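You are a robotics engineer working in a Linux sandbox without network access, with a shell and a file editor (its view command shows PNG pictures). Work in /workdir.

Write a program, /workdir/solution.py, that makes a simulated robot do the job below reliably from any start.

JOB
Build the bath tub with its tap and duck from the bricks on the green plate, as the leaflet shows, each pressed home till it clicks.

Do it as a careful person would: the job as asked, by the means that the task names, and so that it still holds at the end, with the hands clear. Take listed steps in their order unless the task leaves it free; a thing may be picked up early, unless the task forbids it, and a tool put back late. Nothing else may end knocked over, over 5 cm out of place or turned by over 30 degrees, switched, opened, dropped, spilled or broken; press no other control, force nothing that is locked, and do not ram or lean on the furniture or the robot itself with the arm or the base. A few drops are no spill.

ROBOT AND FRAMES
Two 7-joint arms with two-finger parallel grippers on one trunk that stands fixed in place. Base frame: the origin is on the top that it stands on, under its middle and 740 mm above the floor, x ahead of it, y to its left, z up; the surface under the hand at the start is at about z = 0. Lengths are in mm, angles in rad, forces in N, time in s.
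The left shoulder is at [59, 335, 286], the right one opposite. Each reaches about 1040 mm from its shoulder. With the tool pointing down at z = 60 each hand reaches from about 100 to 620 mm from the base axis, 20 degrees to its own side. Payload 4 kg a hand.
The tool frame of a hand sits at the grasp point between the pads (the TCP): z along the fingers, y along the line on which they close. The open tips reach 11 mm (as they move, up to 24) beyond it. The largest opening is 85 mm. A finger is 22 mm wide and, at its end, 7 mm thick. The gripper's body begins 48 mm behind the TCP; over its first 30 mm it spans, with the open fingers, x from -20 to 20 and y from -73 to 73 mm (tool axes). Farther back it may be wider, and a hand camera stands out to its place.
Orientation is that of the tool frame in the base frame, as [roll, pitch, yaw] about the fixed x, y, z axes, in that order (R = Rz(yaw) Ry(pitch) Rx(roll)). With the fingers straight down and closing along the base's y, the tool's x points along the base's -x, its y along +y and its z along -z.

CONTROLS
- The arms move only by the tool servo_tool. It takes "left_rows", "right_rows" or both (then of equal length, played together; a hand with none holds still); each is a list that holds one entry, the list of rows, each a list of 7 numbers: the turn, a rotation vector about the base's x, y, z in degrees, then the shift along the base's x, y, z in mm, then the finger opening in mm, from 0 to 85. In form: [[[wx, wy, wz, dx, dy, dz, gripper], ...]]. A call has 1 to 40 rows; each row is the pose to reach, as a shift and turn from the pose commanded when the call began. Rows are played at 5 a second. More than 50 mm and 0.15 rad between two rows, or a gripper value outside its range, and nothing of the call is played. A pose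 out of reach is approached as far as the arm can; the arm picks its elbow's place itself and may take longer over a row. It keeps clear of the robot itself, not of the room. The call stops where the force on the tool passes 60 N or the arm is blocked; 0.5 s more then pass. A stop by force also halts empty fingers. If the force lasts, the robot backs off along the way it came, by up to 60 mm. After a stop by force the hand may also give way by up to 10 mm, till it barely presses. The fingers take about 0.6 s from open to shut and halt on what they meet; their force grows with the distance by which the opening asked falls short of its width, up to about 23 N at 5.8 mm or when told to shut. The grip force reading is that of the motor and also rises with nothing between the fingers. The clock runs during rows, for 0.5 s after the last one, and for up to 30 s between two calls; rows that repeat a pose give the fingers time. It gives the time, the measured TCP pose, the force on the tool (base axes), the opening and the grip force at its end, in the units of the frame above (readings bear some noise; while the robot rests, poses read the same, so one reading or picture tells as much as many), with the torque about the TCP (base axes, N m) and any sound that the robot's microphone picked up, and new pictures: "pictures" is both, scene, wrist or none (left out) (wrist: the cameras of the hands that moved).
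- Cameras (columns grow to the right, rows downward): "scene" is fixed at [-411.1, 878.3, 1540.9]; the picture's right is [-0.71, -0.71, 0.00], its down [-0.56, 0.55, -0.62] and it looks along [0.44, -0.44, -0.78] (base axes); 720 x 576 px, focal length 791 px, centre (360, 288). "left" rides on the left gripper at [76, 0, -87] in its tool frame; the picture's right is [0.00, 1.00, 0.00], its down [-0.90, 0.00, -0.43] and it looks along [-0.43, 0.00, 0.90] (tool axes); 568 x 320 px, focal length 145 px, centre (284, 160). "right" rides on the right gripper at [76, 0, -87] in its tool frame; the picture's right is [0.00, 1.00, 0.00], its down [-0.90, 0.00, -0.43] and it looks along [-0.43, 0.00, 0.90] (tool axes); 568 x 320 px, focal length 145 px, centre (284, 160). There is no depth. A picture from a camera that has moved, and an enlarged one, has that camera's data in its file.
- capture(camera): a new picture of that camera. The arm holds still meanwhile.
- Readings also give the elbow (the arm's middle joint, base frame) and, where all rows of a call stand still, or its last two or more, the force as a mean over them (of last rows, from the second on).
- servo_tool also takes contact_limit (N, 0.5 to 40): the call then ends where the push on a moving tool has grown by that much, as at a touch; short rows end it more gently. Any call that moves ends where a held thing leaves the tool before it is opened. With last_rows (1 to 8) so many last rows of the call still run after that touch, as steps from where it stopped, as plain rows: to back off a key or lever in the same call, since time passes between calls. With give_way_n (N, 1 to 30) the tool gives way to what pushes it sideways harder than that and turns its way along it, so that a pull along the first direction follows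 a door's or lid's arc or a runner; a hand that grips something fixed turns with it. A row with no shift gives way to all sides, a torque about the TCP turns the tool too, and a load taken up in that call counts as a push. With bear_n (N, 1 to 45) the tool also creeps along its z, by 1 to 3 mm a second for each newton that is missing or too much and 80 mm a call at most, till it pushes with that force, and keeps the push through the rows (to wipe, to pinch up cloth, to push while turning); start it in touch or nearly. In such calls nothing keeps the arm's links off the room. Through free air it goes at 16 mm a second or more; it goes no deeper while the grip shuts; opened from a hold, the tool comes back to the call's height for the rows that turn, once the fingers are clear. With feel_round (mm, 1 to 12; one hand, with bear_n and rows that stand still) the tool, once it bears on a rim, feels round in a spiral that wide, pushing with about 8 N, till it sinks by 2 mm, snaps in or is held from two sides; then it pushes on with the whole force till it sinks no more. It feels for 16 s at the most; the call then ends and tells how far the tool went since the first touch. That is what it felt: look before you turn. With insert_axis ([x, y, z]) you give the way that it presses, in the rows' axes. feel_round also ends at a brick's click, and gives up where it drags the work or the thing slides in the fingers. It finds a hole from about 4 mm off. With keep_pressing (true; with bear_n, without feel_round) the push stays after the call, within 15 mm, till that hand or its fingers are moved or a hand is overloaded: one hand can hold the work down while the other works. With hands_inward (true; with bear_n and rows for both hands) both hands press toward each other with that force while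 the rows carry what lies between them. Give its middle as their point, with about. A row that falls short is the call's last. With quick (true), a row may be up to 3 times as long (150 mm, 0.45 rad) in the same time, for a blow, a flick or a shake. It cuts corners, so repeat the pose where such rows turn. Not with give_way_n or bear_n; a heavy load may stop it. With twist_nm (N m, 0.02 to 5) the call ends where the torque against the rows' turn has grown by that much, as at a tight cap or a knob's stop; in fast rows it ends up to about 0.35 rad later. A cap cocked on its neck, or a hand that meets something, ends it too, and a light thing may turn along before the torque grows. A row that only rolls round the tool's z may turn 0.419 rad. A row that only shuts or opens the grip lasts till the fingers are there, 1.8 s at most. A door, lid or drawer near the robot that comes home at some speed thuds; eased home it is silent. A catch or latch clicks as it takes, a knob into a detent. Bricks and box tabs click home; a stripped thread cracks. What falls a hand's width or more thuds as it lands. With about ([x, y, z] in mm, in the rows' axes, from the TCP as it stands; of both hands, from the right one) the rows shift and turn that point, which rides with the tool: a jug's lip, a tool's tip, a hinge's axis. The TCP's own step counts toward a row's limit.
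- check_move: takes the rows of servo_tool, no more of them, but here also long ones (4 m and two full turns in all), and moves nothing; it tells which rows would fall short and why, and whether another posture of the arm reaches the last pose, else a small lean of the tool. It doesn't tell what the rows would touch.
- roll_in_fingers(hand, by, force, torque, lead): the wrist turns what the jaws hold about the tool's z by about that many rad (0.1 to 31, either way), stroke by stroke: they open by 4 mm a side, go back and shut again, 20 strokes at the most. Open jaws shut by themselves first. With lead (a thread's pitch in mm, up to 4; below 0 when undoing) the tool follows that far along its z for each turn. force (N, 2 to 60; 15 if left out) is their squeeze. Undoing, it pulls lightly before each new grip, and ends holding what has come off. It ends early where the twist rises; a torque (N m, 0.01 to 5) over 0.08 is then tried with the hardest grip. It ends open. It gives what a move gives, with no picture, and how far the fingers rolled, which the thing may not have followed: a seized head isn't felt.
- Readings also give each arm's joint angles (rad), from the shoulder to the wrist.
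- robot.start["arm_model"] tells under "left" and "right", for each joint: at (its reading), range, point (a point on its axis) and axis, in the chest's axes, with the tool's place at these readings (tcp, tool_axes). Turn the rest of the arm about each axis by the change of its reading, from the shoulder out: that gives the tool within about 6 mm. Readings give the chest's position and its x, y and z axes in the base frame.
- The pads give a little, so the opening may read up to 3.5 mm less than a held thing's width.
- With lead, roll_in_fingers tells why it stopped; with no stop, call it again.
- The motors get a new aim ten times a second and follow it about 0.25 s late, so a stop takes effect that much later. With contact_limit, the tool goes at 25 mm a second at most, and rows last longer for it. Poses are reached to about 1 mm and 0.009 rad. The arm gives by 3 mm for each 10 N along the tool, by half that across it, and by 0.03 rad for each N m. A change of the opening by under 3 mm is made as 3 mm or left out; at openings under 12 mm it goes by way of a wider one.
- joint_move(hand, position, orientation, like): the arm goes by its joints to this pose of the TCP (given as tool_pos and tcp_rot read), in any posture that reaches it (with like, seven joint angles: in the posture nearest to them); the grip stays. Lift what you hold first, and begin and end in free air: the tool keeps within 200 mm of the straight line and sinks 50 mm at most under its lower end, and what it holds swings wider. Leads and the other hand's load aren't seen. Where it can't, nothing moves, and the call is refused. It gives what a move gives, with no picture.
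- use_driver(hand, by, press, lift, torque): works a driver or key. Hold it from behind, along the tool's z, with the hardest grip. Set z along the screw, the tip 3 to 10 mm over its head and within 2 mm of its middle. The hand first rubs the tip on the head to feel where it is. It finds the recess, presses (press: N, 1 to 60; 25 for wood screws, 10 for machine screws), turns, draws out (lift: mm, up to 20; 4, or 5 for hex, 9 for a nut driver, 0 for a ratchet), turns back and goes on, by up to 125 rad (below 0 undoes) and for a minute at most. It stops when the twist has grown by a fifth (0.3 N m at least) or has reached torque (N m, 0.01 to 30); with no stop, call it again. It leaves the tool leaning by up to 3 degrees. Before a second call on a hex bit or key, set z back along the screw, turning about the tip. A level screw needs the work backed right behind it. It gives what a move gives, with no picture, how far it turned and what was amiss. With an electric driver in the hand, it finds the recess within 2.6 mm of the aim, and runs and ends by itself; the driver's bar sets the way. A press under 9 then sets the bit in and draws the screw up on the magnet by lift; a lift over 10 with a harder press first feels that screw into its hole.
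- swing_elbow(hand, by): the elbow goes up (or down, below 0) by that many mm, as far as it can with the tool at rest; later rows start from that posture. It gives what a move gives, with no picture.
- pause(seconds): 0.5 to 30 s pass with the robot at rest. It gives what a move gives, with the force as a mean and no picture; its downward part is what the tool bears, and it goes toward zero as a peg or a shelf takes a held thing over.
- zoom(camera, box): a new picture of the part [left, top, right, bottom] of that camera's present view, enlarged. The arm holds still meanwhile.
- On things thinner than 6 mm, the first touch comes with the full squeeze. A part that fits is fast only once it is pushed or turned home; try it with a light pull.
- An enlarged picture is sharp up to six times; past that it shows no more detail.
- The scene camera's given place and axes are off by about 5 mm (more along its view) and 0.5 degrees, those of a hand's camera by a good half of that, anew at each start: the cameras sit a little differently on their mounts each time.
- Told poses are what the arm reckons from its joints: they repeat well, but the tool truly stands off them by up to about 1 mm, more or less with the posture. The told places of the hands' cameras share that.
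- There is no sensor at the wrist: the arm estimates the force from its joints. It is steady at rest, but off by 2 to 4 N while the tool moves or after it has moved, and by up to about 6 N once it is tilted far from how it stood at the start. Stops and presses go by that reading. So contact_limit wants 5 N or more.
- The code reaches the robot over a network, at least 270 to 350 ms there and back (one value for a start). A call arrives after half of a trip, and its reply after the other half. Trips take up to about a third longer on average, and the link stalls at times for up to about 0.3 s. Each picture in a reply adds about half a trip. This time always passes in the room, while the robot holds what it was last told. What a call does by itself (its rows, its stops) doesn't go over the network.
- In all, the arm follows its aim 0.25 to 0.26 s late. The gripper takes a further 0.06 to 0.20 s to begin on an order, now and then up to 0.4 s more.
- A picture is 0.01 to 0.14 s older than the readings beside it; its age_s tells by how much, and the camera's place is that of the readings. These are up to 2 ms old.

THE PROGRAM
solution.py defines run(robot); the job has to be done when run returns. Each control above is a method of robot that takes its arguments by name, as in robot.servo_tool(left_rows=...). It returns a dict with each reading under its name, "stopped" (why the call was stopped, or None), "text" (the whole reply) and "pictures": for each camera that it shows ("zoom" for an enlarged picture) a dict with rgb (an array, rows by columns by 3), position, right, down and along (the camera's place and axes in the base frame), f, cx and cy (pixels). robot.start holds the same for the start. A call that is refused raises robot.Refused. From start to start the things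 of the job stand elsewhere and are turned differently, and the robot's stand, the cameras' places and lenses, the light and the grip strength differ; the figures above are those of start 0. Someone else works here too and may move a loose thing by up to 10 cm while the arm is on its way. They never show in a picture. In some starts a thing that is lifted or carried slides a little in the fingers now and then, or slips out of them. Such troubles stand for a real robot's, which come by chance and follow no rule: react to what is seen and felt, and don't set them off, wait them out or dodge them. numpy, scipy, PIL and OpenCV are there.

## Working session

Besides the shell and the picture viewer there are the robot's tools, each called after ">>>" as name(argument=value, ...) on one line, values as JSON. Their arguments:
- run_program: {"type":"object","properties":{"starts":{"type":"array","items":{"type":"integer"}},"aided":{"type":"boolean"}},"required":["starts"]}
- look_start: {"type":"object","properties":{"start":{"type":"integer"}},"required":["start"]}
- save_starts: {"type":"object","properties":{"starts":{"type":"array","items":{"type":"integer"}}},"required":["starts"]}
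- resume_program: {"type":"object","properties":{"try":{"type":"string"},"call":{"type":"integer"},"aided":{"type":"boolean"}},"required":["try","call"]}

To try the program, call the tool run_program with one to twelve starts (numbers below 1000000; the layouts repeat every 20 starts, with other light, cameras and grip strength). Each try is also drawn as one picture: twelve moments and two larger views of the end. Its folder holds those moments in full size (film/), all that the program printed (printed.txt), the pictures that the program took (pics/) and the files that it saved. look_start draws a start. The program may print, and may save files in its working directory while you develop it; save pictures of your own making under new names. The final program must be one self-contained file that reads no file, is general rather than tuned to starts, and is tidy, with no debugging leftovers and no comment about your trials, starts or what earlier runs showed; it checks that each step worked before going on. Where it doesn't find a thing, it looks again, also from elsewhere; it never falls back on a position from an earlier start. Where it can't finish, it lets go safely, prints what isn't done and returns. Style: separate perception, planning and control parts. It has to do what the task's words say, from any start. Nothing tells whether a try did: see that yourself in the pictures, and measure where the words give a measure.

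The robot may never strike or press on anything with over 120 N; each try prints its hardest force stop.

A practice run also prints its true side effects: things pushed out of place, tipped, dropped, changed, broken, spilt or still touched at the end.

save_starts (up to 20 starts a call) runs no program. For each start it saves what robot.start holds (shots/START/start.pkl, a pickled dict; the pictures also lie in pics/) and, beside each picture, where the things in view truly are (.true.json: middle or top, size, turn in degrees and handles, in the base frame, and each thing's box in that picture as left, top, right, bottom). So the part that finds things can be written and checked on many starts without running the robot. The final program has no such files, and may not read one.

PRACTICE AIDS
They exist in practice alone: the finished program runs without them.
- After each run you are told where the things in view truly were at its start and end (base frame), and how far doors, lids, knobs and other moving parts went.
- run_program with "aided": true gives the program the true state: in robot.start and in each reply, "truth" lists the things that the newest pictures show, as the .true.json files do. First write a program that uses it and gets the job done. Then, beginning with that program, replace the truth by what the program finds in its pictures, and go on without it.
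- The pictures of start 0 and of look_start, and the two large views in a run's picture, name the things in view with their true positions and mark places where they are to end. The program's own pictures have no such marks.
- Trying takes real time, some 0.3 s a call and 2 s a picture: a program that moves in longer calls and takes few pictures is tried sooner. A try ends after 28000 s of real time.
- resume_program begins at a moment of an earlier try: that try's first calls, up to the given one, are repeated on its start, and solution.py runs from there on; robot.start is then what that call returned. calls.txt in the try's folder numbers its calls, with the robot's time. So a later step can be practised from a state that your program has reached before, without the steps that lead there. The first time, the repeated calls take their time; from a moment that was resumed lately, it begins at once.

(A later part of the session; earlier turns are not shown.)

```bash
cd /workdir; cat dev/src/c_plan.py
```

```text
# ======================================================================================
# Planning
# ======================================================================================

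BOARD_H = 6.0
LOOSE_H = 32.0                # nothing that lies loose on the table reaches higher
FINGER_HALF = 11.0
WIDEST = 70.0                 # that the fingers can be set round
HOVER = 50.0                  # a hand looks at a piece from this far above its grasp
TOOL_DOWN = pose_of(rotvec=(math.pi, 0, 0))

# How the hand may lean to take a fallen piece (one way its camera soon meets the table), and to let it go.
LEANS = np.radians(np.arange(-40, 80, 10))
RELEASES = [TOOL_DOWN @ pose_of(rotvec=turn) for turn in [*((0, lean, 0) for lean in LEANS), (0.8, 0, 0), (-0.8, 0, 0)]]


def hand_pose(x, y, z, yaw):
    return pose_of((x, y, z), (0, 0, yaw)) @ TOOL_DOWN


def straight(start, goal, step, turn_step=0.12):
    """Poses on the straight way to `goal`, without the start."""
    distance, angle = gap_between(start, goal)
    count = max(1, math.ceil(max(distance / step, angle / turn_step)))
    shift, turn = goal[:3, 3] - start[:3, 3], rotvec_of(inverse(start) @ goal)
    return [pose_of(shift * k / count) @ start @ pose_of(rotvec=turn * k / count) for k in range(1, count + 1)]


def tip_reach(opening):
    """How far the fingertips stand beyond the TCP. They swing on an arc."""
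    return math.sqrt(57 ** 2 - (opening / 2 - 6.3) ** 2) - 32.95


def hand_boxes(opening):
    """The hand as boxes (low corner, high corner) in the tool frame, from the fingertips back."""
    tip, gap = tip_reach(opening), opening / 2
    finger = [((-FINGER_HALF, gap, tip - 14), (FINGER_HALF, gap + 8, tip)),
              ((-FINGER_HALF, gap, tip - 38), (FINGER_HALF, gap + 12, tip - 14)),
              ((-14, gap + 3, tip - 38), (14, gap + 23, tip - 24)),
              ((-19, gap - 4, -48), (19, gap + 33, tip - 38))]
    boxes = [box for low, high in finger
             for box in ((low, high), ((low[0], -high[1], low[2]), (high[0], -low[1], high[2])))]
    body, wrist = ((-20, -73, -100), (20, 73, -48)), ((-45, -45, -330), (45, 45, -80))
    camera = ((50, -45, -120), (100, 45, -72))
    return np.array([*boxes, body, wrist, camera], float)


def skin(low, high, step):
    """Points on the faces of a box."""
    axes = [np.linspace(a, b, math.ceil((b - a) / step) + 1) for a, b in zip(low, high)]
    points = np.array(list(itertools.product(*axes)))
    return points[np.any((points == low) | (points == high), axis=1)]


@lru_cache(maxsize=None)
def hand_points(opening):
    """Points round the hand, in the tool frame: close on the fingers, with a margin farther back."""
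    boxes = hand_boxes(opening)
    return np.vstack([*(skin(low, high, 4) for low, high in boxes[:4]),
                      *(skin(low - 1, high + 1, 9) for low, high in boxes[4:8]),
                      *(skin(low - 5, high + 5, 18) for low, high in boxes[8:])])


def footprint(kind, margin=0.0):
    """Points all over a piece's underside."""
    half = kind.half + margin
    points = skin([*-half, 0], [*half, 0], 4)
    return points[np.linalg.norm(points, axis=1) <= half[0] + 1] if kind.round else points


def heights_at(heights, points):
    cells = np.clip(np.round(cells_of(points)).astype(int), 0, np.array(heights.shape[::-1]) - 1)
    return heights[cells[..., 1], cells[..., 0]]


def clearance(heights, pose, points):
    """The least height of some points over what is under them."""
    points = apply(pose, points)
    return float((points[:, 2] - heights_at(heights, points)).min())


def add_piece(heights, kind, pose, grow):
    """Raises the heights to a piece's top, which slopes if the piece does."""
    corners = corners_of(kind, pose)
    rows, cols = region(corners, grow)
    top = np.full(len(rows), corners[:, 2].max())
    if pose[2, 2] > 0.9:
        lid = apply(pose, [0, 0, kind.height + STUD_H])
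        top = np.minimum(top, lid[2] - (np.column_stack([cols, rows]) * CELL + AREA_LOW - lid[:2]) @ pose[:2, 2] / pose[2, 2])
    heights[rows, cols] = np.maximum(heights[rows, cols], top)


class World:
    """What is known of the table: the fixed things, the loose pieces, and the work on its base plate."""

    def __init__(self):
        self.board = None
        self.fixed = table_grid()
        self.pieces = []
        self.spots = []           # where something lies that was not made out
        self.work = None
        self.built = 0
        self.tried = []           # tool poses that have been tried since the last piece went home

    @property
    def target(self):
        """The pose that the next piece is to get."""
        return self.work @ MODEL[self.built][1]

    @property
    def headroom(self):
        """How far above its place the next piece is clear of all that is built."""
        top = max(place[2, 3] + kind.height for kind, place in work_parts(self.built)) + STUD_H
        return top + 20 - MODEL[self.built][1][2, 3]

    @property
    def ledges(self):
        """The planes on the work on which a fallen piece can lie."""
        tops = {round(place[2, 3] + kind.height + STUD_H, 1) for kind, place in work_parts(self.built)}
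        return [self.work @ pose_of((0, 0, top)) for top in sorted(tops)]

    @property
    def missing(self):
        """The kinds that are still needed but not known to lie anywhere."""
        return Counter(kind for kind, _ in MODEL[self.built:]) - Counter(piece.kind for piece in self.pieces)

    @property
    def wanted(self):
        """The loose pieces of the kind that comes next."""
        return [piece for piece in self.pieces if piece.kind is MODEL[self.built][0]]

    def times_tried(self, tool):
        return sum(within(tool, other, 8, 0.12) for other in self.tried)

    def on_work(self, piece):
        return bool(np.all(np.abs(apply(inverse(self.work), piece.middle)[:2]) < BASE.half))

    def in_work(self, piece):
        """Whether what was seen as a loose piece is a part of the work itself."""
        return any(np.all(np.abs(apply(inverse(self.work @ place), piece.middle) - [0, 0, kind.height / 2])
                          < [*kind.half, kind.height / 2 + 1]) for kind, place in MODEL[:self.built])

    def work_screens(self):
        return [box_of(kind, self.work @ place, 1.0) for kind, place in MODEL[:self.built]]

    def set_fixed(self, board, backdrop, shoulders):
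        self.board, self.fixed = board, backdrop.copy()
        if board is not None:
            fill(self.fixed, board, BOARD_H, grow=1.0)
        for shoulder in shoulders:
            fill(self.fixed, [shoulder], shoulder[2] + 60, grow=52)

    def heights(self, without=None, grow=1.0, grow_work=1.0):
        heights = self.fixed.copy()
        for piece in self.pieces:
            if piece is not without:
                add_piece(heights, piece.kind, piece.pose, grow)
        if self.work is not None:
            for kind, place in work_parts(self.built):
                add_piece(heights, kind, self.work @ place, grow_work)
        return heights

    def travel_heights(self):
        """Heights to pass over, with room for things that may have been moved since they were seen."""
        return np.maximum(self.heights(grow=10, grow_work=35), LOOSE_H)

    def settled(self, piece, eye):
        """A piece seen from afar, slid along the sight line until it rests on the table or the board."""
        if self.on_work(piece):
            return piece
        pose = upright(piece.pose) if tilt_of(piece.pose) < 0.08 else piece.pose
        sink = clearance(np.minimum(self.fixed, BOARD_H), pose, footprint(piece.kind, -4))
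        sight = pose[:3, 3] - eye
        return Piece(piece.kind, pose_of(-sink * sight / sight[2]) @ pose if sink < 7 else pose, piece.score)

    def note(self, piece):
        """Takes in a piece that was seen, in place of any known one that it overlaps."""
        self.pieces = [other for other in self.pieces if not overlapping(piece, other)] + [piece]

    def margin_on_board(self, point):
        if self.board is None:
            return math.inf
        return cv2.pointPolygonTest(self.board.astype(np.float32), (float(point[0]), float(point[1])), True)


def overlapping(a, b):
    """Whether two pieces claim the same room."""
    return any(np.all(np.abs(apply(inverse(first.pose), second.middle) - [0, 0, first.kind.height / 2])
                      < [*first.kind.half + 6, first.kind.height / 2 + 8]) for first, second in ((a, b), (b, a)))


@lru_cache(maxsize=None)
def joints_of(index):
    """For each piece that a piece of the model sits on: the first and last stud column they share, along its x."""
    kind, place = MODEL[index]
    joints = []
    for other, below in work_parts(index):
        shared = [x for x in np.unique(kind.studs[:, 0]) if abs(place[0, 3] + x - below[0, 3]) < other.half[0]]
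        if shared and abs(below[2, 3] + other.height - place[2, 3]) < 0.1:
            joints.append((min(shared), max(shared)))
    return joints


def bearing_middle(index):
    """Where along a piece a push bears evenly on the studs under it."""
    return (np.min(joints_of(index)) + np.max(joints_of(index))) / 2


def free_side(index):
    """The way along x (1 or -1) that leads a piece away from a neighbour on its own level; 0 if it has none."""
    kind, place = MODEL[index]
    for other, beside in MODEL[:index]:
        apart = place[0, 3] - beside[0, 3]
        if abs(apart) < kind.half[0] + other.half[0] + 1 and beside[2, 3] + other.height > place[2, 3] + 0.1:
            return math.copysign(1, apart)
    return 0


class Reach:
    """What an arm can reach, from the robot's model of it."""

    MOST_ROLL, MOST_SPIN, MOST_SWIVEL, LEAST_BEND = 2.45, 2.8, 1.9, 0.35

    def __init__(self, start, side):
        model = start["arm_model"][side]
        points = np.array(start["chest position"]) + np.array(model["point"]) @ np.array(start["chest axes"])
        self.shoulder = np.array([*points[0][:2], points[1][2]])
        self.other_shoulder = self.shoulder * [1, -1, 1]
        self.outward = np.sign(self.shoulder[1])
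        self.rest = hand_pose(*self.shoulder[:2] + [190, self.outward * 230], 330, self.outward * 0.85)
        self.hand_length = math.dist(model["tcp"], model["point"][5])
        self.upper, self.fore = upper, fore = math.dist(points[1], points[3]), math.dist(points[3], points[5])
        far, near = (math.sqrt(upper ** 2 + fore ** 2 + 2 * upper * fore * math.cos(bend)) for bend in model["range"][3])
        self.near, self.far = near + 16, far - 16
        self.most_bend = model["range"][5][1] - 0.2
        self.swing_sense = np.sign(model["axis"][0][2])
        self.roll_sense = -np.sign(np.dot(model["axis"][6], model["tool_axes"][2]))

    def wrist(self, pose):
        """The wrist as seen from the shoulder: radius, bearing and height."""
        x, y, z = pose[:3, 3] - self.hand_length * pose[:3, 2] - self.shoulder
        return np.array([math.hypot(x, y), math.atan2(y, x), z])

    def roll(self, pose):
        """How far the hand's camera is turned from facing away from the shoulder."""
        return wrap(yaw_of(pose) - self.wrist(pose)[1])

    def wrist_angles(self, pose):
        """How the hand stands to the forearm, with the elbow up: the swivel of its bend, the bend, and its own spin."""
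        radius, bearing, height = self.wrist(pose)
        span = math.hypot(radius, height)
        slope = math.atan2(height, radius) - math.acos((self.fore ** 2 + span ** 2 - self.upper ** 2) / (2 * self.fore * span))
        forearm = turn_z(bearing) @ pose_of(rotvec=(0, math.pi / 2 - slope, 0))
        hand = forearm[:3, :3].T @ pose[:3, :3]
        return math.atan2(hand[1, 2], hand[0, 2]), math.acos(np.clip(hand[2, 2], -1, 1)), math.atan2(-hand[2, 1], hand[2, 0])

    def plain_posture(self, pose):
        """Joint angles near to those with which the arm stands in one upright plane, its hand high and pointing down."""
        return [float(self.swing_sense * self.wrist(pose)[1]), 0.0, 0.0, 1.85, 0.0, 1.4, float(self.roll_sense * self.roll(pose))]

    def strain(self, *poses):
        """A cost for the worst of some tool poses; infinite if one is out of reach."""
        worst = 0.0
        for pose in poses:
            radius, _, height = self.wrist(pose)
            span, roll = math.hypot(radius, height), abs(self.roll(pose))
            beside = math.dist((pose[:3, 3] - self.hand_length * pose[:3, 2])[:2], self.other_shoulder[:2])
            spare = min(span - self.near, self.far - span, radius - 150, beside - 110)
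            if spare < 0 or roll > self.MOST_ROLL:
                return math.inf
            swivel, bend, spin = self.wrist_angles(pose)
            if abs(swivel) > self.MOST_SWIVEL or abs(spin) > self.MOST_SPIN or not self.LEAST_BEND < bend < self.most_bend:
                return math.inf
            worst = max(worst, 2 * math.exp(-spare / 25) + max(roll / 2, abs(spin) / 2.4) ** 4)
        return worst


def route(arm, goal, heights, load=None):
    """Poses that take a hand to `goal`: round its shoulder, and over all that stands between.

    `load` are points on a held piece, in the tool frame. A load is carried low.
    """
    reach, ends = arm.reach, (arm.pose, goal)
    last_joint = reach.roll_sense * arm.joints[6]
    rolls = last_joint + wrap(reach.roll(arm.pose) - last_joint), reach.roll(goal)
    leans = [rotvec_of(turn_z(-yaw_of(pose)) @ pose @ TOOL_DOWN) for pose in ends]
    first, last = (np.array([*reach.wrist(pose), roll, *lean]) for pose, roll, lean in zip(ends, rolls, leans))
    points = hand_points(round(arm.opening))
    if load is not None:
        points = np.vstack([points, load])
    sweep = (gap_between(*ends)[0] + 60 * abs(last[3] - first[3]))
    shares = np.linspace(0, 1, math.ceil(sweep / 8) + 2)
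    poses, needs = [], []
    for share in shares:
        radius, bearing, height, roll, *lean = first + share * (last - first)
        pose = turn_z(bearing + roll) @ pose_of(rotvec=lean) @ TOOL_DOWN
        pose[:3, 3] = reach.shoulder + [radius * math.cos(bearing), radius * math.sin(bearing), height] + reach.hand_length * pose[:3, 2]
        crowded = math.sqrt(max(0.0, reach.near ** 2 - radius ** 2)) - height if radius < reach.near else -math.inf
        spare = min(clearance(heights, pose, points) - 14, -crowded)
        low = min(end[2, 3] for end in ends) if load is not None and 0 < share < 1 else pose[2, 3]
        poses.append(pose)
        needs.append(max(low, pose[2, 3] - spare))
    apart = np.abs(shares[:, None] - shares) * sweep
    levels = (np.array(needs) - 1.2 * np.maximum(apart - 20, 0)).max(axis=1)
    return thinned([arm.pose, *(raised(pose, level - pose[2, 3]) for pose, level in zip(poses, levels)), goal])


def turning_stops(arm, goal, heights):
    """Stops on a hand's way that keep it from turning close to the other arm's shoulder, and from going far while it leans."""
    stops = []
    distance, angle = gap_between(arm.pose, goal)
    for end in (arm.pose, goal) if angle > 0.2 else ():
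        if math.dist(end[:2, 3], arm.reach.other_shoulder[:2]) < 200:
            way = np.array([330, 0]) - end[:2, 3]
            stop = pose_of((*180 * way / np.linalg.norm(way), 0)) @ end
        elif tilt_of(end) > 0.5 and (distance > 60 or angle > 0.5) and arm.reach.strain(upright(end) @ TOOL_DOWN) < math.inf:
            stop = upright(end) @ TOOL_DOWN
        else:
            continue
        stops.append(raised(stop, max(0.0, 35 - clearance(heights, stop, hand_points(round(arm.opening))))))
    return stops


def thinned(poses, step=32.0, turn_step=0.13):
    """Evenly spaced poses along a path, one to a row. Its first and last legs are kept, with a halt at their corners."""
    rows = straight(poses[0], poses[1], step * 0.6) + [poses[1]] * bool(gap_between(poses[0], poses[1])[0] > 5)
    fine = [pose for a, b in zip(poses[1:-2], poses[2:-1]) for pose in straight(a, b, step / 4, turn_step / 4)]
    for pose, following in zip(fine, fine[1:]):
        distance, angle = gap_between(rows[-1], following)
        if distance > step or angle > turn_step:
            rows.append(pose)
    return rows + [poses[-2]] * (1 + bool(gap_between(poses[-2], poses[-1])[0] > 5)) + straight(poses[-2], poses[-1], step * 0.5)


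@dataclass(eq=False)
class Grasp:
    """A way to take a piece."""
    arm: object
    piece: Piece
    tool: np.ndarray      # the tool's pose when the fingers shut
    hold: np.ndarray      # the piece's pose in the tool frame; of a fallen piece, the pose it is to settle in
    width: float
    opening: float
    direct: bool          # the piece can be built in from this hold

    @property
    def hover(self):
        return raised(self.entry, HOVER - 24)

    @property
    def entry(self):
        """The pose from which the fingers slide down along the piece's sides."""
        return pose_of(-24 * downhill(self.tool[:3, 1])) @ self.tool


def downhill(normal):
    """The steepest way down in a plane."""
    way = normal * normal[2] - [0, 0, 1]
    return way / np.linalg.norm(way)


def spins_of(kind):
    """The turns about its studs at which the jaws can be set on a piece."""
    return np.linspace(0, 2 * math.pi, 16 if kind.round else 4, endpoint=False)


@lru_cache(maxsize=None)
def ways_to_hold(kind, middle, plain):
    """Ways to take an upright piece, as (cost, tool pose in its frame, width between the pads, hold).

    Plain ones stand square over the piece near `middle`, as it has to be held to be pressed home.
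    """
    tips = [(0, 1.3), (0.4, 2.1), (1.2, 2.9), (2.5, 3.6)] if kind.height < BRICK_H else [(0, 8), (0.6, 11), (2, 13.5)]
    leans = [0] if plain else [0, *(sign * lean for lean in (0.15, 0.3, 0.45, 0.6, 0.75) for sign in (1, -1))]
    ways = []
    for spin in spins_of(kind):
        endwise = kind.cols != kind.rows and abs(math.sin(spin)) > 0.5
        width = 2 * kind.half[0 if endwise else 1]
        if endwise and (plain or width > WIDEST):
            continue
        room = 4 if plain or kind.round else kind.half[1 if endwise else 0] - 8
        shifts = sorted({0, room, -room, room / 2, -room / 2})
        for lean, shift, (cost, tip) in itertools.product(leans, shifts, tips):
            if lean and kind.height == BRICK_H:
                tip = max(2.0, tip - 14 * abs(lean))
            pose = (pose_of((middle if plain else 0, 0, tip + FINGER_HALF * abs(math.sin(lean))), (0, 0, spin))
                    @ pose_of((shift, 0, 0), (0, lean, 0)) @ pose_of((0, 0, tip_reach(width))) @ TOOL_DOWN)
            cost += 4 * abs(lean) + abs(shift) * (0.5 if plain else 0.1) + endwise + 0.8 * abs(math.sin(2 * spin))
            ways.append((cost, pose, width, inverse(pose)))
    return ways


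def rightings_left(kind, pose):
    """How often a piece has yet to be turned to stand upright, once it has settled on the table from a pose."""
    x, y, z = np.abs(pose[2, :3]) / [*kind.half, kind.height / 2 + 1.5]
    if z > (math.hypot(x, y) if kind.round else max(x, y)):
        return 0 if pose[2, 2] > 0 else 2
    return 3 if x > y and 2 * kind.half[0] > WIDEST else 1


def release_cost(kind, pose):
    """How bad it is to let a piece go in a pose, of which the turn about y is not quite sure."""
    doubts = (pose_of(rotvec=(0, doubt, 0)) for doubt in np.linspace(-0.4, 0.4, 5))
    return 2 * sum(rightings_left(kind, doubt @ pose) for doubt in doubts) + 4 * (1 - pose[2, 2])


def pad_places(face):
    """Where the fingertips can stand on a face, given as points in the tool's axes: as (cost, x, z)."""
    x, _, z = face.T
    for shift, depth in itertools.product(range(-48, 49, 6), (6, 9, 13, 18, 24)):
        under = z[np.abs(x - shift) < FINGER_HALF - 2]
        tips = under.min(initial=math.inf) + depth
        touching = np.sum(under < tips - 1)
        if touching >= 3 and z.min() > tips - 50:
            yield 8 / touching + 0.02 * abs(shift), shift, tips


def best_release(kind, hold, width):
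    """How to lean the hand to let a piece go as near to upright as can be, with the hand clear of the table.

    Gives the cost, and the pose in the tool frame in which the piece is to settle; or None.
    """
    for cost, tool in sorted(((tilt_of(tool) ** 2 + release_cost(kind, tool @ hold), tool) for tool in RELEASES), key=lambda one: one[0]):
        corners = corners_of(kind, tool @ hold)
        if apply(tool, hand_points(round(width + 10)))[:, 2].min() > corners[:, 2].min() + 2:
            lengthwise = abs(hold[0, 0]) + abs(hold[2, 0]) > abs(hold[1, 0])
            rest = pose_of((*corners[:, :2].mean(axis=0), corners[:, 2].min()), (0, 0, 0 if lengthwise else math.pi / 2))
            return cost, inverse(tool) @ rest
    return None


def ways_to_right(piece):
    """Ways to take a fallen piece, in the form of ways_to_hold. The hand leans one way to take it, and back to let it go."""
    kind, ways = piece.kind, []
    body = np.vstack([footprint(kind) + [0, 0, z] for z in np.linspace(0, kind.height, round(kind.height / 3) + 1)])
    for closing in np.array([*((math.cos(spin), math.sin(spin), 0) for spin in spins_of(kind)), (0, 0, 1), (0, 0, -1)]):
        width = kind.height + STUD_H if closing[2] else 2 * np.linalg.norm(kind.half * closing[:2])
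        jaws = piece.pose[:3, :3] @ closing
        if width > WIDEST or abs(jaws[2]) > 0.72:
            continue
        level = pose_of(piece.middle)
        level[:3, :3] = np.column_stack([np.cross(jaws, downhill(jaws)), jaws, downhill(jaws)])
        face = body[body @ closing > (body @ closing).max() - 1.5]
        for lean in LEANS:
            frame = inverse(piece.pose) @ level @ pose_of(rotvec=(0, lean, 0))
            for cost, shift, tips in sorted(pad_places(apply(inverse(frame), face)))[:12]:
                tool = frame @ pose_of((shift, 0, tips - tip_reach(width)))
                if release := best_release(kind, inverse(tool), width):
                    ways.append((cost + lean ** 2 + 3 * abs(jaws[2]) + release[0], tool, width, release[1]))
    return ways


def placing_strain(world, arm, hold, heights):
    """The cost of building in the next piece from a hold; infinite if it can't be done."""
    tool = world.target @ inverse(hold)
    strain = arm.reach.strain(tool, raised(tool, world.headroom))
    if (strain == math.inf or clearance(heights, tool, hand_points(46)) < 1.5
            or clearance(heights, world.target, footprint(MODEL[world.built][0], -5)) < -STUD_H - 3):
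        return math.inf
    return strain + 2 * world.times_tried(tool)


def best_grasp(world, arms, pieces, plain):
    """The best way to take one of some pieces, or None. What has been tried before counts against a way."""
    options = []
    heights = {piece: world.heights(without=piece) for piece in pieces}
    for piece in pieces:
        if piece.fallen:
            ways = [] if plain else ways_to_right(piece)
        else:
            ways = ways_to_hold(piece.kind, bearing_middle(world.built) if plain else 0.0, plain)
        for arm, (cost, way, width, hold) in itertools.product(arms, ways):
            if plain:
                cost += placing_strain(world, arm, hold, heights[piece])
            for turn in piece.kind.turns if plain else [0]:
                tool = piece.pose @ turn_z(turn) @ way
                total = cost + arm.reach.strain(tool, raised(tool, HOVER)) if cost < math.inf else cost
                if total < math.inf and (tried := world.times_tried(tool)) < 2:
                    distance, angle = gap_between(arm.pose, raised(tool, HOVER))
                    total += 4 * tried + 0.3 * min(distance / 40, 1) + distance / 500 + 0.35 * angle
                    options += [(total + extra, Grasp(arm, piece, tool, hold, width, round(width + gap), plain))
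                                for extra, gap in ((0, 14), (0.5, 9), (1.5, 5.5))]
    for _, grasp in sorted(options, key=lambda option: option[0]):
        poses = [(grasp.tool, grasp.opening), (grasp.tool, round(grasp.width) + 3), (grasp.entry, grasp.opening)]
        if all(clearance(heights[grasp.piece], pose, hand_points(opening)) > 0.5 for pose, opening in poses):
            return grasp
    return None


def plan_grasp(world, arms):
    """A grasp for the next piece. If it can't be built in from where it lies, one to move it, or a neighbour.

    A piece that has fallen over, or onto the work, comes first.
    """
    wanted = world.wanted
    strays = [piece for piece in world.pieces if piece.fallen or world.on_work(piece)]
    neighbours = [other for other in world.pieces if other not in wanted
                  and any(math.dist(other.middle, piece.middle) < other.kind.half[0] + piece.kind.half[0] + 35 for piece in wanted)]
    choices = [([piece for piece in strays if piece in wanted], True), (strays, False),
               (wanted, True), (wanted, False), (neighbours, False)]
    return next(filter(None, (best_grasp(world, arms, pieces, plain) for pieces, plain in choices)), None)


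def plan_look(world, arms, place, opening):
    """An arm and a tool pose from which to look down on a place, from a new side each time; or None."""
    heights, options = world.heights(grow=10, grow_work=10), []
    for arm, quarter, rise in itertools.product(arms, range(4), (0, 60, 120)):
        pose = hand_pose(*place[:2, 3], place[2, 3] + 30 + HOVER + rise, yaw_of(place) + quarter * math.pi / 2)
        pose = raised(pose, max(0.0, 15 - clearance(heights, pose, hand_points(opening))))
        cost = arm.reach.strain(pose) + 5 * world.times_tried(pose) + (pose[2, 3] - place[2, 3]) / 20
        if cost < math.inf:
            options.append((cost, arm, pose))
    if not options:
        return None
    _, arm, pose = min(options, key=lambda option: option[0])
    world.tried.append(pose)
    return arm, pose


def plan_set_down(world, arms, arm, kind, hold, width):
    """A pose over a free, level spot at which to let a held piece go, if possible one from which it can be built in."""
    heights, here = world.heights(grow=6, grow_work=12), arm.pose @ hold
    wanted, hand = kind is MODEL[world.built][0], hand_points(round(width + 10))
    stilts = max(0.0, -apply(inverse(hold), hand)[:, 2].min())

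    def remoteness(spot):
        spans = [math.dist(spot, other.reach.shoulder[:2]) for other in arms]
        return math.dist(spot, here[:2, 3]) + 5 * sum(max(0, 290 - span, span - 640) for span in spans)

    under, fallback, tried = footprint(kind, 12), None, 0
    for spot in sorted(itertools.product(range(150, 490, 20), range(-440, 460, 20)), key=remoteness):
        level = float(heights_at(heights, spot))
        for turn in sorted(np.arange(-6, 6) * math.pi / 6, key=abs) if level <= BOARD_H and stilts < 15 else ():
            pose = pose_of((*spot, level), (0, 0, yaw_of(arm.pose) - yaw_of(inverse(hold)) + turn))
            tool = raised(pose, stilts) @ inverse(hold)
            if (np.any(heights_at(heights, apply(pose, under)) != level) or arm.reach.strain(tool, raised(tool, HOVER)) > 1.5
                    or clearance(heights, raised(tool, 2), hand) < 0 or world.times_tried(tool)):
                continue
            if not wanted or best_grasp(world, arms, [Piece(kind, pose)], True):
                return raised(pose, stilts)
            fallback, tried = raised(pose, stilts) if fallback is None else fallback, tried + 1
            if tried > 60:
                return fallback
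    return fallback
```

```bash
cd /workdir; cat dev/src/e_job.py
```

```text
# ======================================================================================
# The job
# ======================================================================================

READY = STUD_H + 1.5          # a held piece is lined up this far above its place
SHY = 1.0                     # and this far away from a neighbour on its own level
GRIP_PUSH, FINGER_PUSH = 24.0, 46.0
MOST_TRIES = 24               # for one piece
MOST_SEARCHES = 3             # for a piece that is nowhere to be seen
NEAR_EDGE = 100.0             # of the part of the table that the hands can get at

# Where the left hand looks at the whole table from, as x, y, z and yaw; the right hand mirrors it.
LOOKOUTS = [(289, 270, 344, 0), (200, 200, 290, 0), (300, 400, 300, 0.9), (330, 190, 290, -0.6)]


def screened(views, screens):
    """The same views with some more things in their way."""
    copies = [copy.copy(view) for view in views]
    for view in copies:
        view.screens = view.screens + screens
    return copies


def misfit_of(kind, pose, target):
    """How far a piece stands above its place at the most, and how far aside."""
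    points = footprint(kind, -4)
    off = apply(inverse(target) @ pose, points) - points
    return off[:, 2].max(), np.linalg.norm(off[:, :2], axis=1).max()


class Job:
    def __init__(self, robot):
        self.arms = [Arm(robot, side) for side in ("left", "right")]
        self.world = World()
        self.world.set_fixed(None, table_grid(), self.shoulders)
        self.uncalibrated = list(self.arms)
        self.clicks_before = 0
        self.unchecked = False        # a piece has been let go on the work and not yet been found home

    @property
    def shoulders(self):
        return [arm.reach.shoulder for arm in self.arms]

    @property
    def clicks(self):
        """Clicks heard since the last piece went home."""
        return sum(arm.clicks for arm in self.arms) - self.clicks_before

    # ---- moving about

    def move(self, arm, goal):
        load = arm.load and apply(arm.load.hold, footprint(arm.load.kind))
        heights = self.world.travel_heights()
        for stop in [*turning_stops(arm, goal, heights), goal]:
            if not arm.follow(route(arm, stop, heights, load)):
                arm.unwind()
                raise Setback(f"the {arm.side} arm did not get to its goal")

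    def park(self, arm):
        if not within(arm.pose, arm.reach.rest, 20, 0.2):
            self.move(arm, arm.reach.rest)
            arm.untwist()

    def travel(self, arm, goal, opening=None):
        """Takes one hand to a goal, with the other out of its way."""
        for other in self.arms:
            if other is not arm:
                self.park(other)
        if opening is not None:
            arm.asked_opening = opening
        self.move(arm, goal)

    # ---- taking stock

    def go_to_lookouts(self, x, y, z, yaw):
        for arm in sorted(self.arms, key=lambda arm: arm.pose[2, 3]):
            arm.asked_opening = 85.0
            self.move(arm, hand_pose(x, arm.reach.outward * y, z, arm.reach.outward * yaw))
            arm.untwist()

    def seek_work(self, looks):
        """Finds the work wherever it lies, in the best of some looks from high up. Tells whether it did."""
        world = self.world
        fits = [fit for views in looks if (fit := find_work(views, world.built, AREA_LOW, AREA_HIGH))]
        if fits:
            pose = max(fits, key=lambda fit: fit.score * math.sqrt(fit.samples)).pose
            world.work = pose if world.work is None else nearest_turn(BASE, pose, world.work)
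        return bool(fits)

    def find_plate(self):
        for lookout in LOOKOUTS:
            self.go_to_lookouts(*lookout)
            if any(self.seek_work([arm.look(Arm.FAR_TILES)]) for arm in self.arms):
                return
        raise Setback("the base plate is not to be seen")

    def survey(self):
        """Finds the work, the loose pieces and the fixed things, from as many lookouts as that takes."""
        shots = []
        for lookout in LOOKOUTS:
            self.go_to_lookouts(*lookout)
            shots += [(arm.look_wide(), arm.look(Arm.FAR_TILES)) for arm in self.arms]
            self.read_survey(shots)
            if not self.world.missing:
                return
        for spot in self.world.spots:
            if self.world.missing:
                self.inspect(spot)

    def inspect(self, spot):
        """Looks at a spot from two sides for the pieces that are missing, whichever way up they lie."""
        world, arms, looks = self.world, self.arms, []
        known = world.work_screens() + [box_of(piece.kind, piece.pose) for piece in world.pieces]
        top = heights_at(world.heights(grow_work=40), spot)
        while len(looks) < 2:
            lookout = plan_look(world, arms, pose_of((*spot, 0.5 * top + 35)), 85)
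            if lookout is None:
                return
            arm, pose = lookout
            self.travel(arm, pose, 85.0)
            arms, looks = [arm], [*looks, screened(arm.look(), known)]
        for kind in world.missing:
            found = [find_fallen(looks, kind, np.array([*spot, ground])) for ground in np.arange(3, max(4, top), 24)]
            found = [piece for piece in found if piece and not world.in_work(piece)]
            if found:
                world.note(max(found, key=lambda piece: piece.score))

    def read_survey(self, shots):
        """Takes in pairs of a wide view and its enlarged views."""
        world = self.world
        self.seek_work([views for _, views in shots])
        grounds = [(pose_of((0, 0, BOARD_H / 2)), 900.0), *((ground, 130.0) for ground in world.ledges)]
        found = [(piece, views[0]) for _, views in shots for ground in grounds for piece in self.pieces_in(views, *ground)]
        covers = [corners_of(piece.kind, piece.pose) for piece, _ in found]
        covers += [corners_of(kind, world.work @ place) for kind, place in work_parts(world.built)]
        board, wood, detail, seen = table_layers([wide for wide, _ in shots], BOARD_H, covers)
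        corners = find_board(board, seen, world.work[:3, 3])
        far_edge = corners[:, 0].max() if corners is not None else max(cover[:, 0].max() for cover in covers)
        world.set_fixed(corners, backdrop_heights(wood, far_edge + 12), self.shoulders)
        world.pieces = []
        for piece, view in sorted(found, key=lambda pair: pair[0].score):
            if piece.score > 0.5 or not world.on_work(piece):
                world.note(world.settled(piece, view.pose[:3, 3]))
        on_table = [spot for spot in odd_spots(detail) if NEAR_EDGE < spot[0] < far_edge + 25][:8]
        world.spots = [*on_table[:2], *apply(world.work, [[x, 0, 0] for x in (0, 64, -64)])[:, :2], *on_table[2:]]

    def pieces_in(self, views, ground, reach):
        """The loose pieces that some views show whole, on a plane and round its origin."""
        views = screened(views, self.world.work_screens())
        found = identify(views, ground, np.full(2, -reach), np.full(2, reach))
        return [piece for piece in found if shown_whole(views, piece) and not self.world.in_work(piece)]

    def see_work(self, arm, views):
        """Measures the work in a hand's views from nearby. If it is gone, the hand looks for it from higher up."""
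        pose = track_work(views, self.world.built, self.world.work)
        if pose is None:
            arm.rise(90)
            self.seek_work([arm.look(Arm.FAR_TILES)])
            raise Setback("the base plate is not where it was")
        self.world.work = pose

    def sight_plate(self, arm, yaw):
        """Looks at the bare base plate from above. Gives the told camera pose, and the plate's pose in the camera's frame."""
        world = self.world
        self.travel(arm, hand_pose(*world.work[:2, 3], 150, yaw), 85.0)
        views = arm.look()
        if not self.seek_work([views]):
            raise Setback("the base plate is not where it was")
        world.work = fit_work(views, 0, world.work, 1.0).pose
        return views[0].told, inverse(views[0].pose) @ world.work

    def touch_plate(self, arm, yaw):
        """Feels for the studs of the bare base plate with the shut fingertips. Gives the height of its underside."""
        studs = BASE.height + STUD_H + tip_reach(0)
        spots = [hand_pose(*apply(self.world.work, [x, 0, studs]), yaw) for x in (0, 16, -16, 32, -32)]
        spot = min(spots, key=lambda pose: max(1.0, arm.reach.strain(pose)))
        arm.asked_opening = 0.0
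        arm.go(raised(spot, 12), 25)
        touched = not arm.go(raised(spot, -10), 3, contact_limit=6)
        height = arm.pose[2, 3] - studs
        arm.rise(40)
        if not touched:
            raise Setback("the base plate is not to be felt")
        return height

    def calibrate(self, arm):
        """Finds how the camera truly sits on the hand, from three sights of the base plate and a touch on it."""
        bearing = arm.reach.wrist(hand_pose(*self.world.work[:3, 3], 0))[1]
        sights = [self.sight_plate(arm, bearing + roll) for roll in (-1.6, 0)]
        height = self.touch_plate(arm, bearing)
        mount, plate, misfit = solve_mount([*sights, self.sight_plate(arm, bearing + 1.6)], height)
        if misfit > 2.5 or np.linalg.norm(mount[:3, 3]) > 12:
            raise Setback(f"the sights of the {arm.side} camera do not agree")
        arm.mount, self.world.work = mount, plate

    def take_stock(self):
        """At the start and after a setback: empties the hands and finds everything anew."""
        world = self.world
        if self.uncalibrated:
            self.find_plate()
        while self.uncalibrated:
            self.calibrate(self.uncalibrated[-1])
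            self.uncalibrated.pop()
        for arm in self.arms:
            if arm.load:
                self.set_down(arm)
        self.survey()
        if self.unchecked or any(not piece.fallen and within(piece.pose, world.target, 15, math.inf) for piece in world.wanted):
            self.secure(self.look_over(world.target))
        if world.built == 0:
            tap_end = min(place[0, 3] for _, place in MODEL)
            world.work = max((world.work @ turn_z(turn) for turn in BASE.turns),
                             key=lambda pose: world.margin_on_board(apply(pose, [tap_end, 0, 0])))

    def look_over(self, place):
        """Brings a hand to where its camera looks down on a place of the work. Gives that hand's arm."""
        lookout = plan_look(self.world, self.arms, place, 46)
        if lookout is None:
            raise Setback("the work is out of reach")
        self.travel(*lookout, 46.0)
        return lookout[0]

    # ---- taking a piece

    def look_at(self, arm, piece):
        """The pieces that a hand sees from over a known one. That one is also sought where it should lie."""
        views = arm.look()
        fresh = self.pieces_in(views, upright(piece.pose), 150.0)
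        if not any(overlapping(other, piece) for other in fresh):
            again = track_piece(views, piece.kind, piece.pose)
            if again and again.score > 0.5 and not self.world.in_work(again):
                fresh.append(again)
        for other in fresh:
            other.pose = upright(other.pose) if tilt_of(other.pose) < 0.03 else other.pose
        return fresh

    def approach(self):
        """Brings a hand over the next piece, until a look by that hand bears out the plan. Gives the grasp."""
        world, looker, fresh = self.world, None, []
        for _ in range(5):
            grasp = plan_grasp(world, self.arms)
            if grasp is None:
                world.tried.clear()
                raise Setback(f"no {MODEL[world.built][0].name} is to be had")
            world.tried.append(grasp.tool)
            if not within(grasp.arm.pose, grasp.hover, 14, 0.35) or grasp.arm is not looker:
                self.travel(grasp.arm, grasp.hover, max(46.0, grasp.opening))
            if grasp.piece.fallen or (grasp.arm is looker and grasp.piece in fresh):
                return grasp
            looker, fresh = grasp.arm, self.look_at(grasp.arm, grasp.piece)
            world.pieces.remove(grasp.piece)
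            for piece in fresh:
                world.note(piece)
            if not any(overlapping(piece, grasp.piece) or piece.kind is grasp.piece.kind for piece in fresh):
                raise Setback(f"the {grasp.piece.kind.name} is not where it was")
            world.tried.pop()
        raise Setback("the looks at a piece do not agree")

    def pick(self, grasp):
        arm, kind = grasp.arm, grasp.piece.kind
        arm.asked_opening = grasp.opening
        arrived = arm.feel_to(grasp.entry, 15, 12) and arm.feel_to(grasp.tool, 5, 8)
        if not within(arm.pose, grasp.tool, 2.5, 0.04):
            arm.go(grasp.entry)
            raise Setback(f"the fingers did not get down to the {kind.name}")
        if not arrived:
            arm.rise(1.5)
        arm.grip(0.0)
        self.world.pieces.remove(grasp.piece)
        if not arm.holds(grasp.width):
            arm.grip(grasp.opening)
            arm.go(grasp.entry)
            raise Setback(f"the fingers did not get hold of the {kind.name}")
        arm.load = Load(kind, grasp.hold, grasp.width, grasp.piece.fallen)
        arm.go(grasp.entry, 8)

    def see_load(self, arm, views):
        """Measures how the piece lies in the hand. Gives its pose."""
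        load = arm.load
        piece = track_piece(views, load.kind, arm.pose @ load.hold)
        if piece is None:
            raise Setback(f"the {load.kind.name} is not to be seen in the hand")
        load.hold = inverse(arm.pose) @ piece.pose
        return piece.pose

    def set_down(self, arm):
        """Puts the held piece on a free spot. One that hangs askew is let go from an upright hand."""
        world, load = self.world, arm.load
        square = pose_of((0, 0, tip_reach(load.width) + 8)) @ TOOL_DOWN
        for hold in (load.hold, square):
            spot = plan_set_down(world, self.arms, arm, load.kind, hold, load.width)
            if spot is not None:
                break
        else:
            world.tried.clear()
            raise Setback(f"there is no free spot for the {load.kind.name}")
        tool = spot @ inverse(hold)
        world.tried.append(tool)
        self.travel(arm, raised(tool, HOVER))
        piece = hold is load.hold and not load.fallen and track_piece(arm.look(), load.kind, arm.pose @ hold)
        if piece:
            hold = inverse(arm.pose) @ piece.pose
            tool = spot @ inverse(hold)
        if arm.feel_to(raised(tool, 10), 15, 8):
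            arm.go(raised(tool, -10), 2, contact_limit=5)
        if piece and arm.pose[2, 3] > tool[2, 3] + 9:
            add_piece(world.fixed, load.kind, arm.pose @ hold, 30)
            arm.rise(HOVER)
            raise Setback(f"something is in the way of the {load.kind.name}")
        world.tried.pop()
        pose = upright(arm.pose @ hold)
        world.note(Piece(load.kind, raised(pose, heights_at(world.fixed, pose[:3, 3]) - pose[2, 3])))
        arm.release(10)
        arm.shift(-HOVER * downhill(arm.pose[:3, 1]))

    # ---- building it in

    def sight(self, arm):
        """Measures the held piece and the work in the same pictures. Gives how far it is above and aside of its place."""
        views = arm.look()
        pose = self.see_load(arm, views)
        self.see_work(arm, screened(views, [box_of(arm.load.kind, pose, 1.5)]))
        return misfit_of(arm.load.kind, pose, self.world.target)

    def can_build_in(self, arm):
        """Whether the piece still lies in the fingers so that it can be pressed home."""
        tool = inverse(arm.load.hold)
        tips = apply(tool, [0, 0, tip_reach(arm.load.width)])
        return (tilt_of(tool) < 0.2 and abs(tips[0] - bearing_middle(self.world.built)) < 9 and tips[2] > -1
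                and placing_strain(self.world, arm, arm.load.hold, self.world.heights()) < math.inf)

    def line_up(self, arm, offset):
        """Brings the held piece to just above its studs, `offset` aside. Tells whether it got there untouched.

        The arm makes small turns only roughly, so a piece that is nearly square is shifted and not turned.
        """
        world, kind = self.world, arm.load.kind
        for tolerance in np.linspace(0.5, 1.0, 8):
            self.sight(arm)
            if not self.can_build_in(arm):
                break
            pose, goal = arm.pose @ arm.load.hold, world.target @ pose_of((*offset, READY))
            step, turn = goal[:3, 3] - pose[:3, 3], rotvec_of(inverse(goal) @ pose)
            square = np.all(np.abs(turn) < tolerance * np.array([0.02, 0.02, min(0.018, 0.65 / kind.half[0])]))
            if square and np.all(np.abs(step) < tolerance * np.array([1, 1, 1.5])):
                return True
            tool = pose_of(step) @ arm.pose if square else goal @ inverse(arm.load.hold)
            if math.hypot(*step[:2]) > 12:
                self.travel(arm, raised(tool, world.headroom - READY))
            elif not arm.settle(tool):
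                break
        return False

    def sits_on_studs(self, arm):
        """Whether the held piece has to be let go where it is and pressed from above. If not, it is left free of the studs.

        Lifting a piece that has caught on its studs would lift the whole work.
        """
        high, aside = self.sight(arm)
        if high > 3 * STUD_H:
            return False
        if high < STUD_H - 0.8 or (aside < 1.3 and high < READY and not self.can_build_in(arm)):
            return True
        arm.rise(4.5)
        if self.sight(arm)[0] > high + 2:
            return False
        arm.rise(-4.5)
        return True

    def place(self, arm):
        """Presses the held piece onto its studs. Tells whether it sits on them."""
        world, clicks = self.world, self.clicks
        shy = np.array([SHY * free_side(world.built), 0])
        world.tried.append(world.target @ inverse(arm.load.hold))
        self.travel(arm, raised(world.tried[-1], world.headroom))
        for offset in np.array([(0, 0), (0, 0), (0.6, 0), (-0.6, 0), (0, 0.6), (0, -0.6)]):
            if self.line_up(arm, offset + shy):
                goal = apply(world.target, [*(offset + 0.2 * shy), STUD_H + 0.3])
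                arm.shift(goal - (arm.pose @ arm.load.hold)[:3, 3])
                arm.press(GRIP_PUSH, lambda sink, push: self.clicks > clicks or sink > READY or (push > 14 and sink < 0.9))
            if self.clicks > clicks or self.sits_on_studs(arm):
                self.unchecked = True
                arm.release(14)
                arm.rise(HOVER)
                return True
            if not self.can_build_in(arm):
                break
        arm.rise(world.headroom)
        return False

    def push_home(self, arm, spots):
        """Presses on the piece's studs with the shut fingertips, spot by spot until it clicks."""
        kind, target, clicks = MODEL[self.world.built][0], self.world.target, self.clicks
        heading = nearest_turn(BASE, target, arm.pose @ TOOL_DOWN)
        arm.grip(0.0)
        for x in spots:
            above = hand_pose(*apply(target, [x, 0, kind.height + 2 * STUD_H + 2 + tip_reach(0)]), yaw_of(heading))
            if arm.go(above, contact_limit=8):
                arm.press(FINGER_PUSH, lambda sink, push: self.clicks > clicks)
            arm.go(raised(above, 4))
            if self.clicks > clicks:
                return

    def secure(self, arm):
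        """Checks that the piece on the work is home, and presses it home if it is not."""
        world = self.world
        kind, lookout, middle = MODEL[world.built][0], arm.pose, bearing_middle(world.built)
        for spots in ([middle], [*map(np.mean, joints_of(world.built)), middle], None):
            views = arm.look()
            self.see_work(arm, screened(views, [box_of(kind, world.target, 3.0)]))
            piece = track_piece(views, kind, world.target)
            if piece is None or world.in_work(piece):
                self.unchecked = self.clicks > 0
                raise Setback(f"the {kind.name} is not where it was put")
            high, aside = misfit_of(kind, piece.pose, world.target)
            if abs(high) < 1.3 and aside < 1.3 and (self.clicks > 0 or not spots):
                world.pieces = [other for other in world.pieces if not overlapping(other, piece)]
                world.built, world.tried = world.built + 1, []
                self.clicks_before += self.clicks
                self.unchecked = False
                return
            if aside > 1.8 or not spots:
                break
            self.push_home(arm, spots)
            arm.go(lookout)
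            arm.grip(46.0)
        world.note(piece)
        self.unchecked = False

    def advance(self):
        """One step: builds in the next piece, or moves a piece to where it can be taken better."""
        grasp = self.approach()
        self.pick(grasp)
        if grasp.direct and self.place(grasp.arm):
            self.secure(grasp.arm)
        else:
            self.set_down(grasp.arm)

    def build(self):
        """Works through the leaflet. Gives the setback that it could not get past, or None."""
        world, tries, searches, setback = self.world, Counter(), Counter(), None
        while world.built < len(MODEL):
            kind = MODEL[world.built][0]
            tries[world.built] += 1
            if tries[world.built] > MOST_TRIES:
                return setback or Setback(f"the {kind.name} would not go home")
            if searches[world.built] >= MOST_SEARCHES:
                return Setback(f"no {kind.name} is to be found")
            try:
                if self.uncalibrated or setback or tries[world.built] % 5 == 0:
                    self.take_stock()
                    setback = None
                    searches[world.built] += world.built < len(MODEL) and not world.wanted
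                else:
                    self.advance()
            except Setback as trouble:
                setback = trouble
        return None

    def clear_hands(self):
        """Puts down what the hands still hold, and takes them out of the way."""
        for arm, _ in itertools.product(self.arms, range(2)):
            with contextlib.suppress(Setback):
                if arm.load:
                    self.set_down(arm)
        for arm in self.arms:
            try:
                if arm.load:
                    arm.feel_to(raised(arm.pose, -arm.pose[2, 3]), 5, 6)
                    arm.release(14)
                    arm.rise(HOVER)
                self.park(arm)
            except Setback as trouble:
                print(f"The {arm.side} hand could not be cleared away: {trouble}.")


def run(robot):
    job = Job(robot)
    setback = job.build()
    job.clear_hands()
    if setback:
        left = ", ".join(kind.name for kind, _ in MODEL[job.world.built:])
        print(f"Not done ({setback}). Still to be built in: {left}.")
    else:
        print("The bath tub is built.")
```

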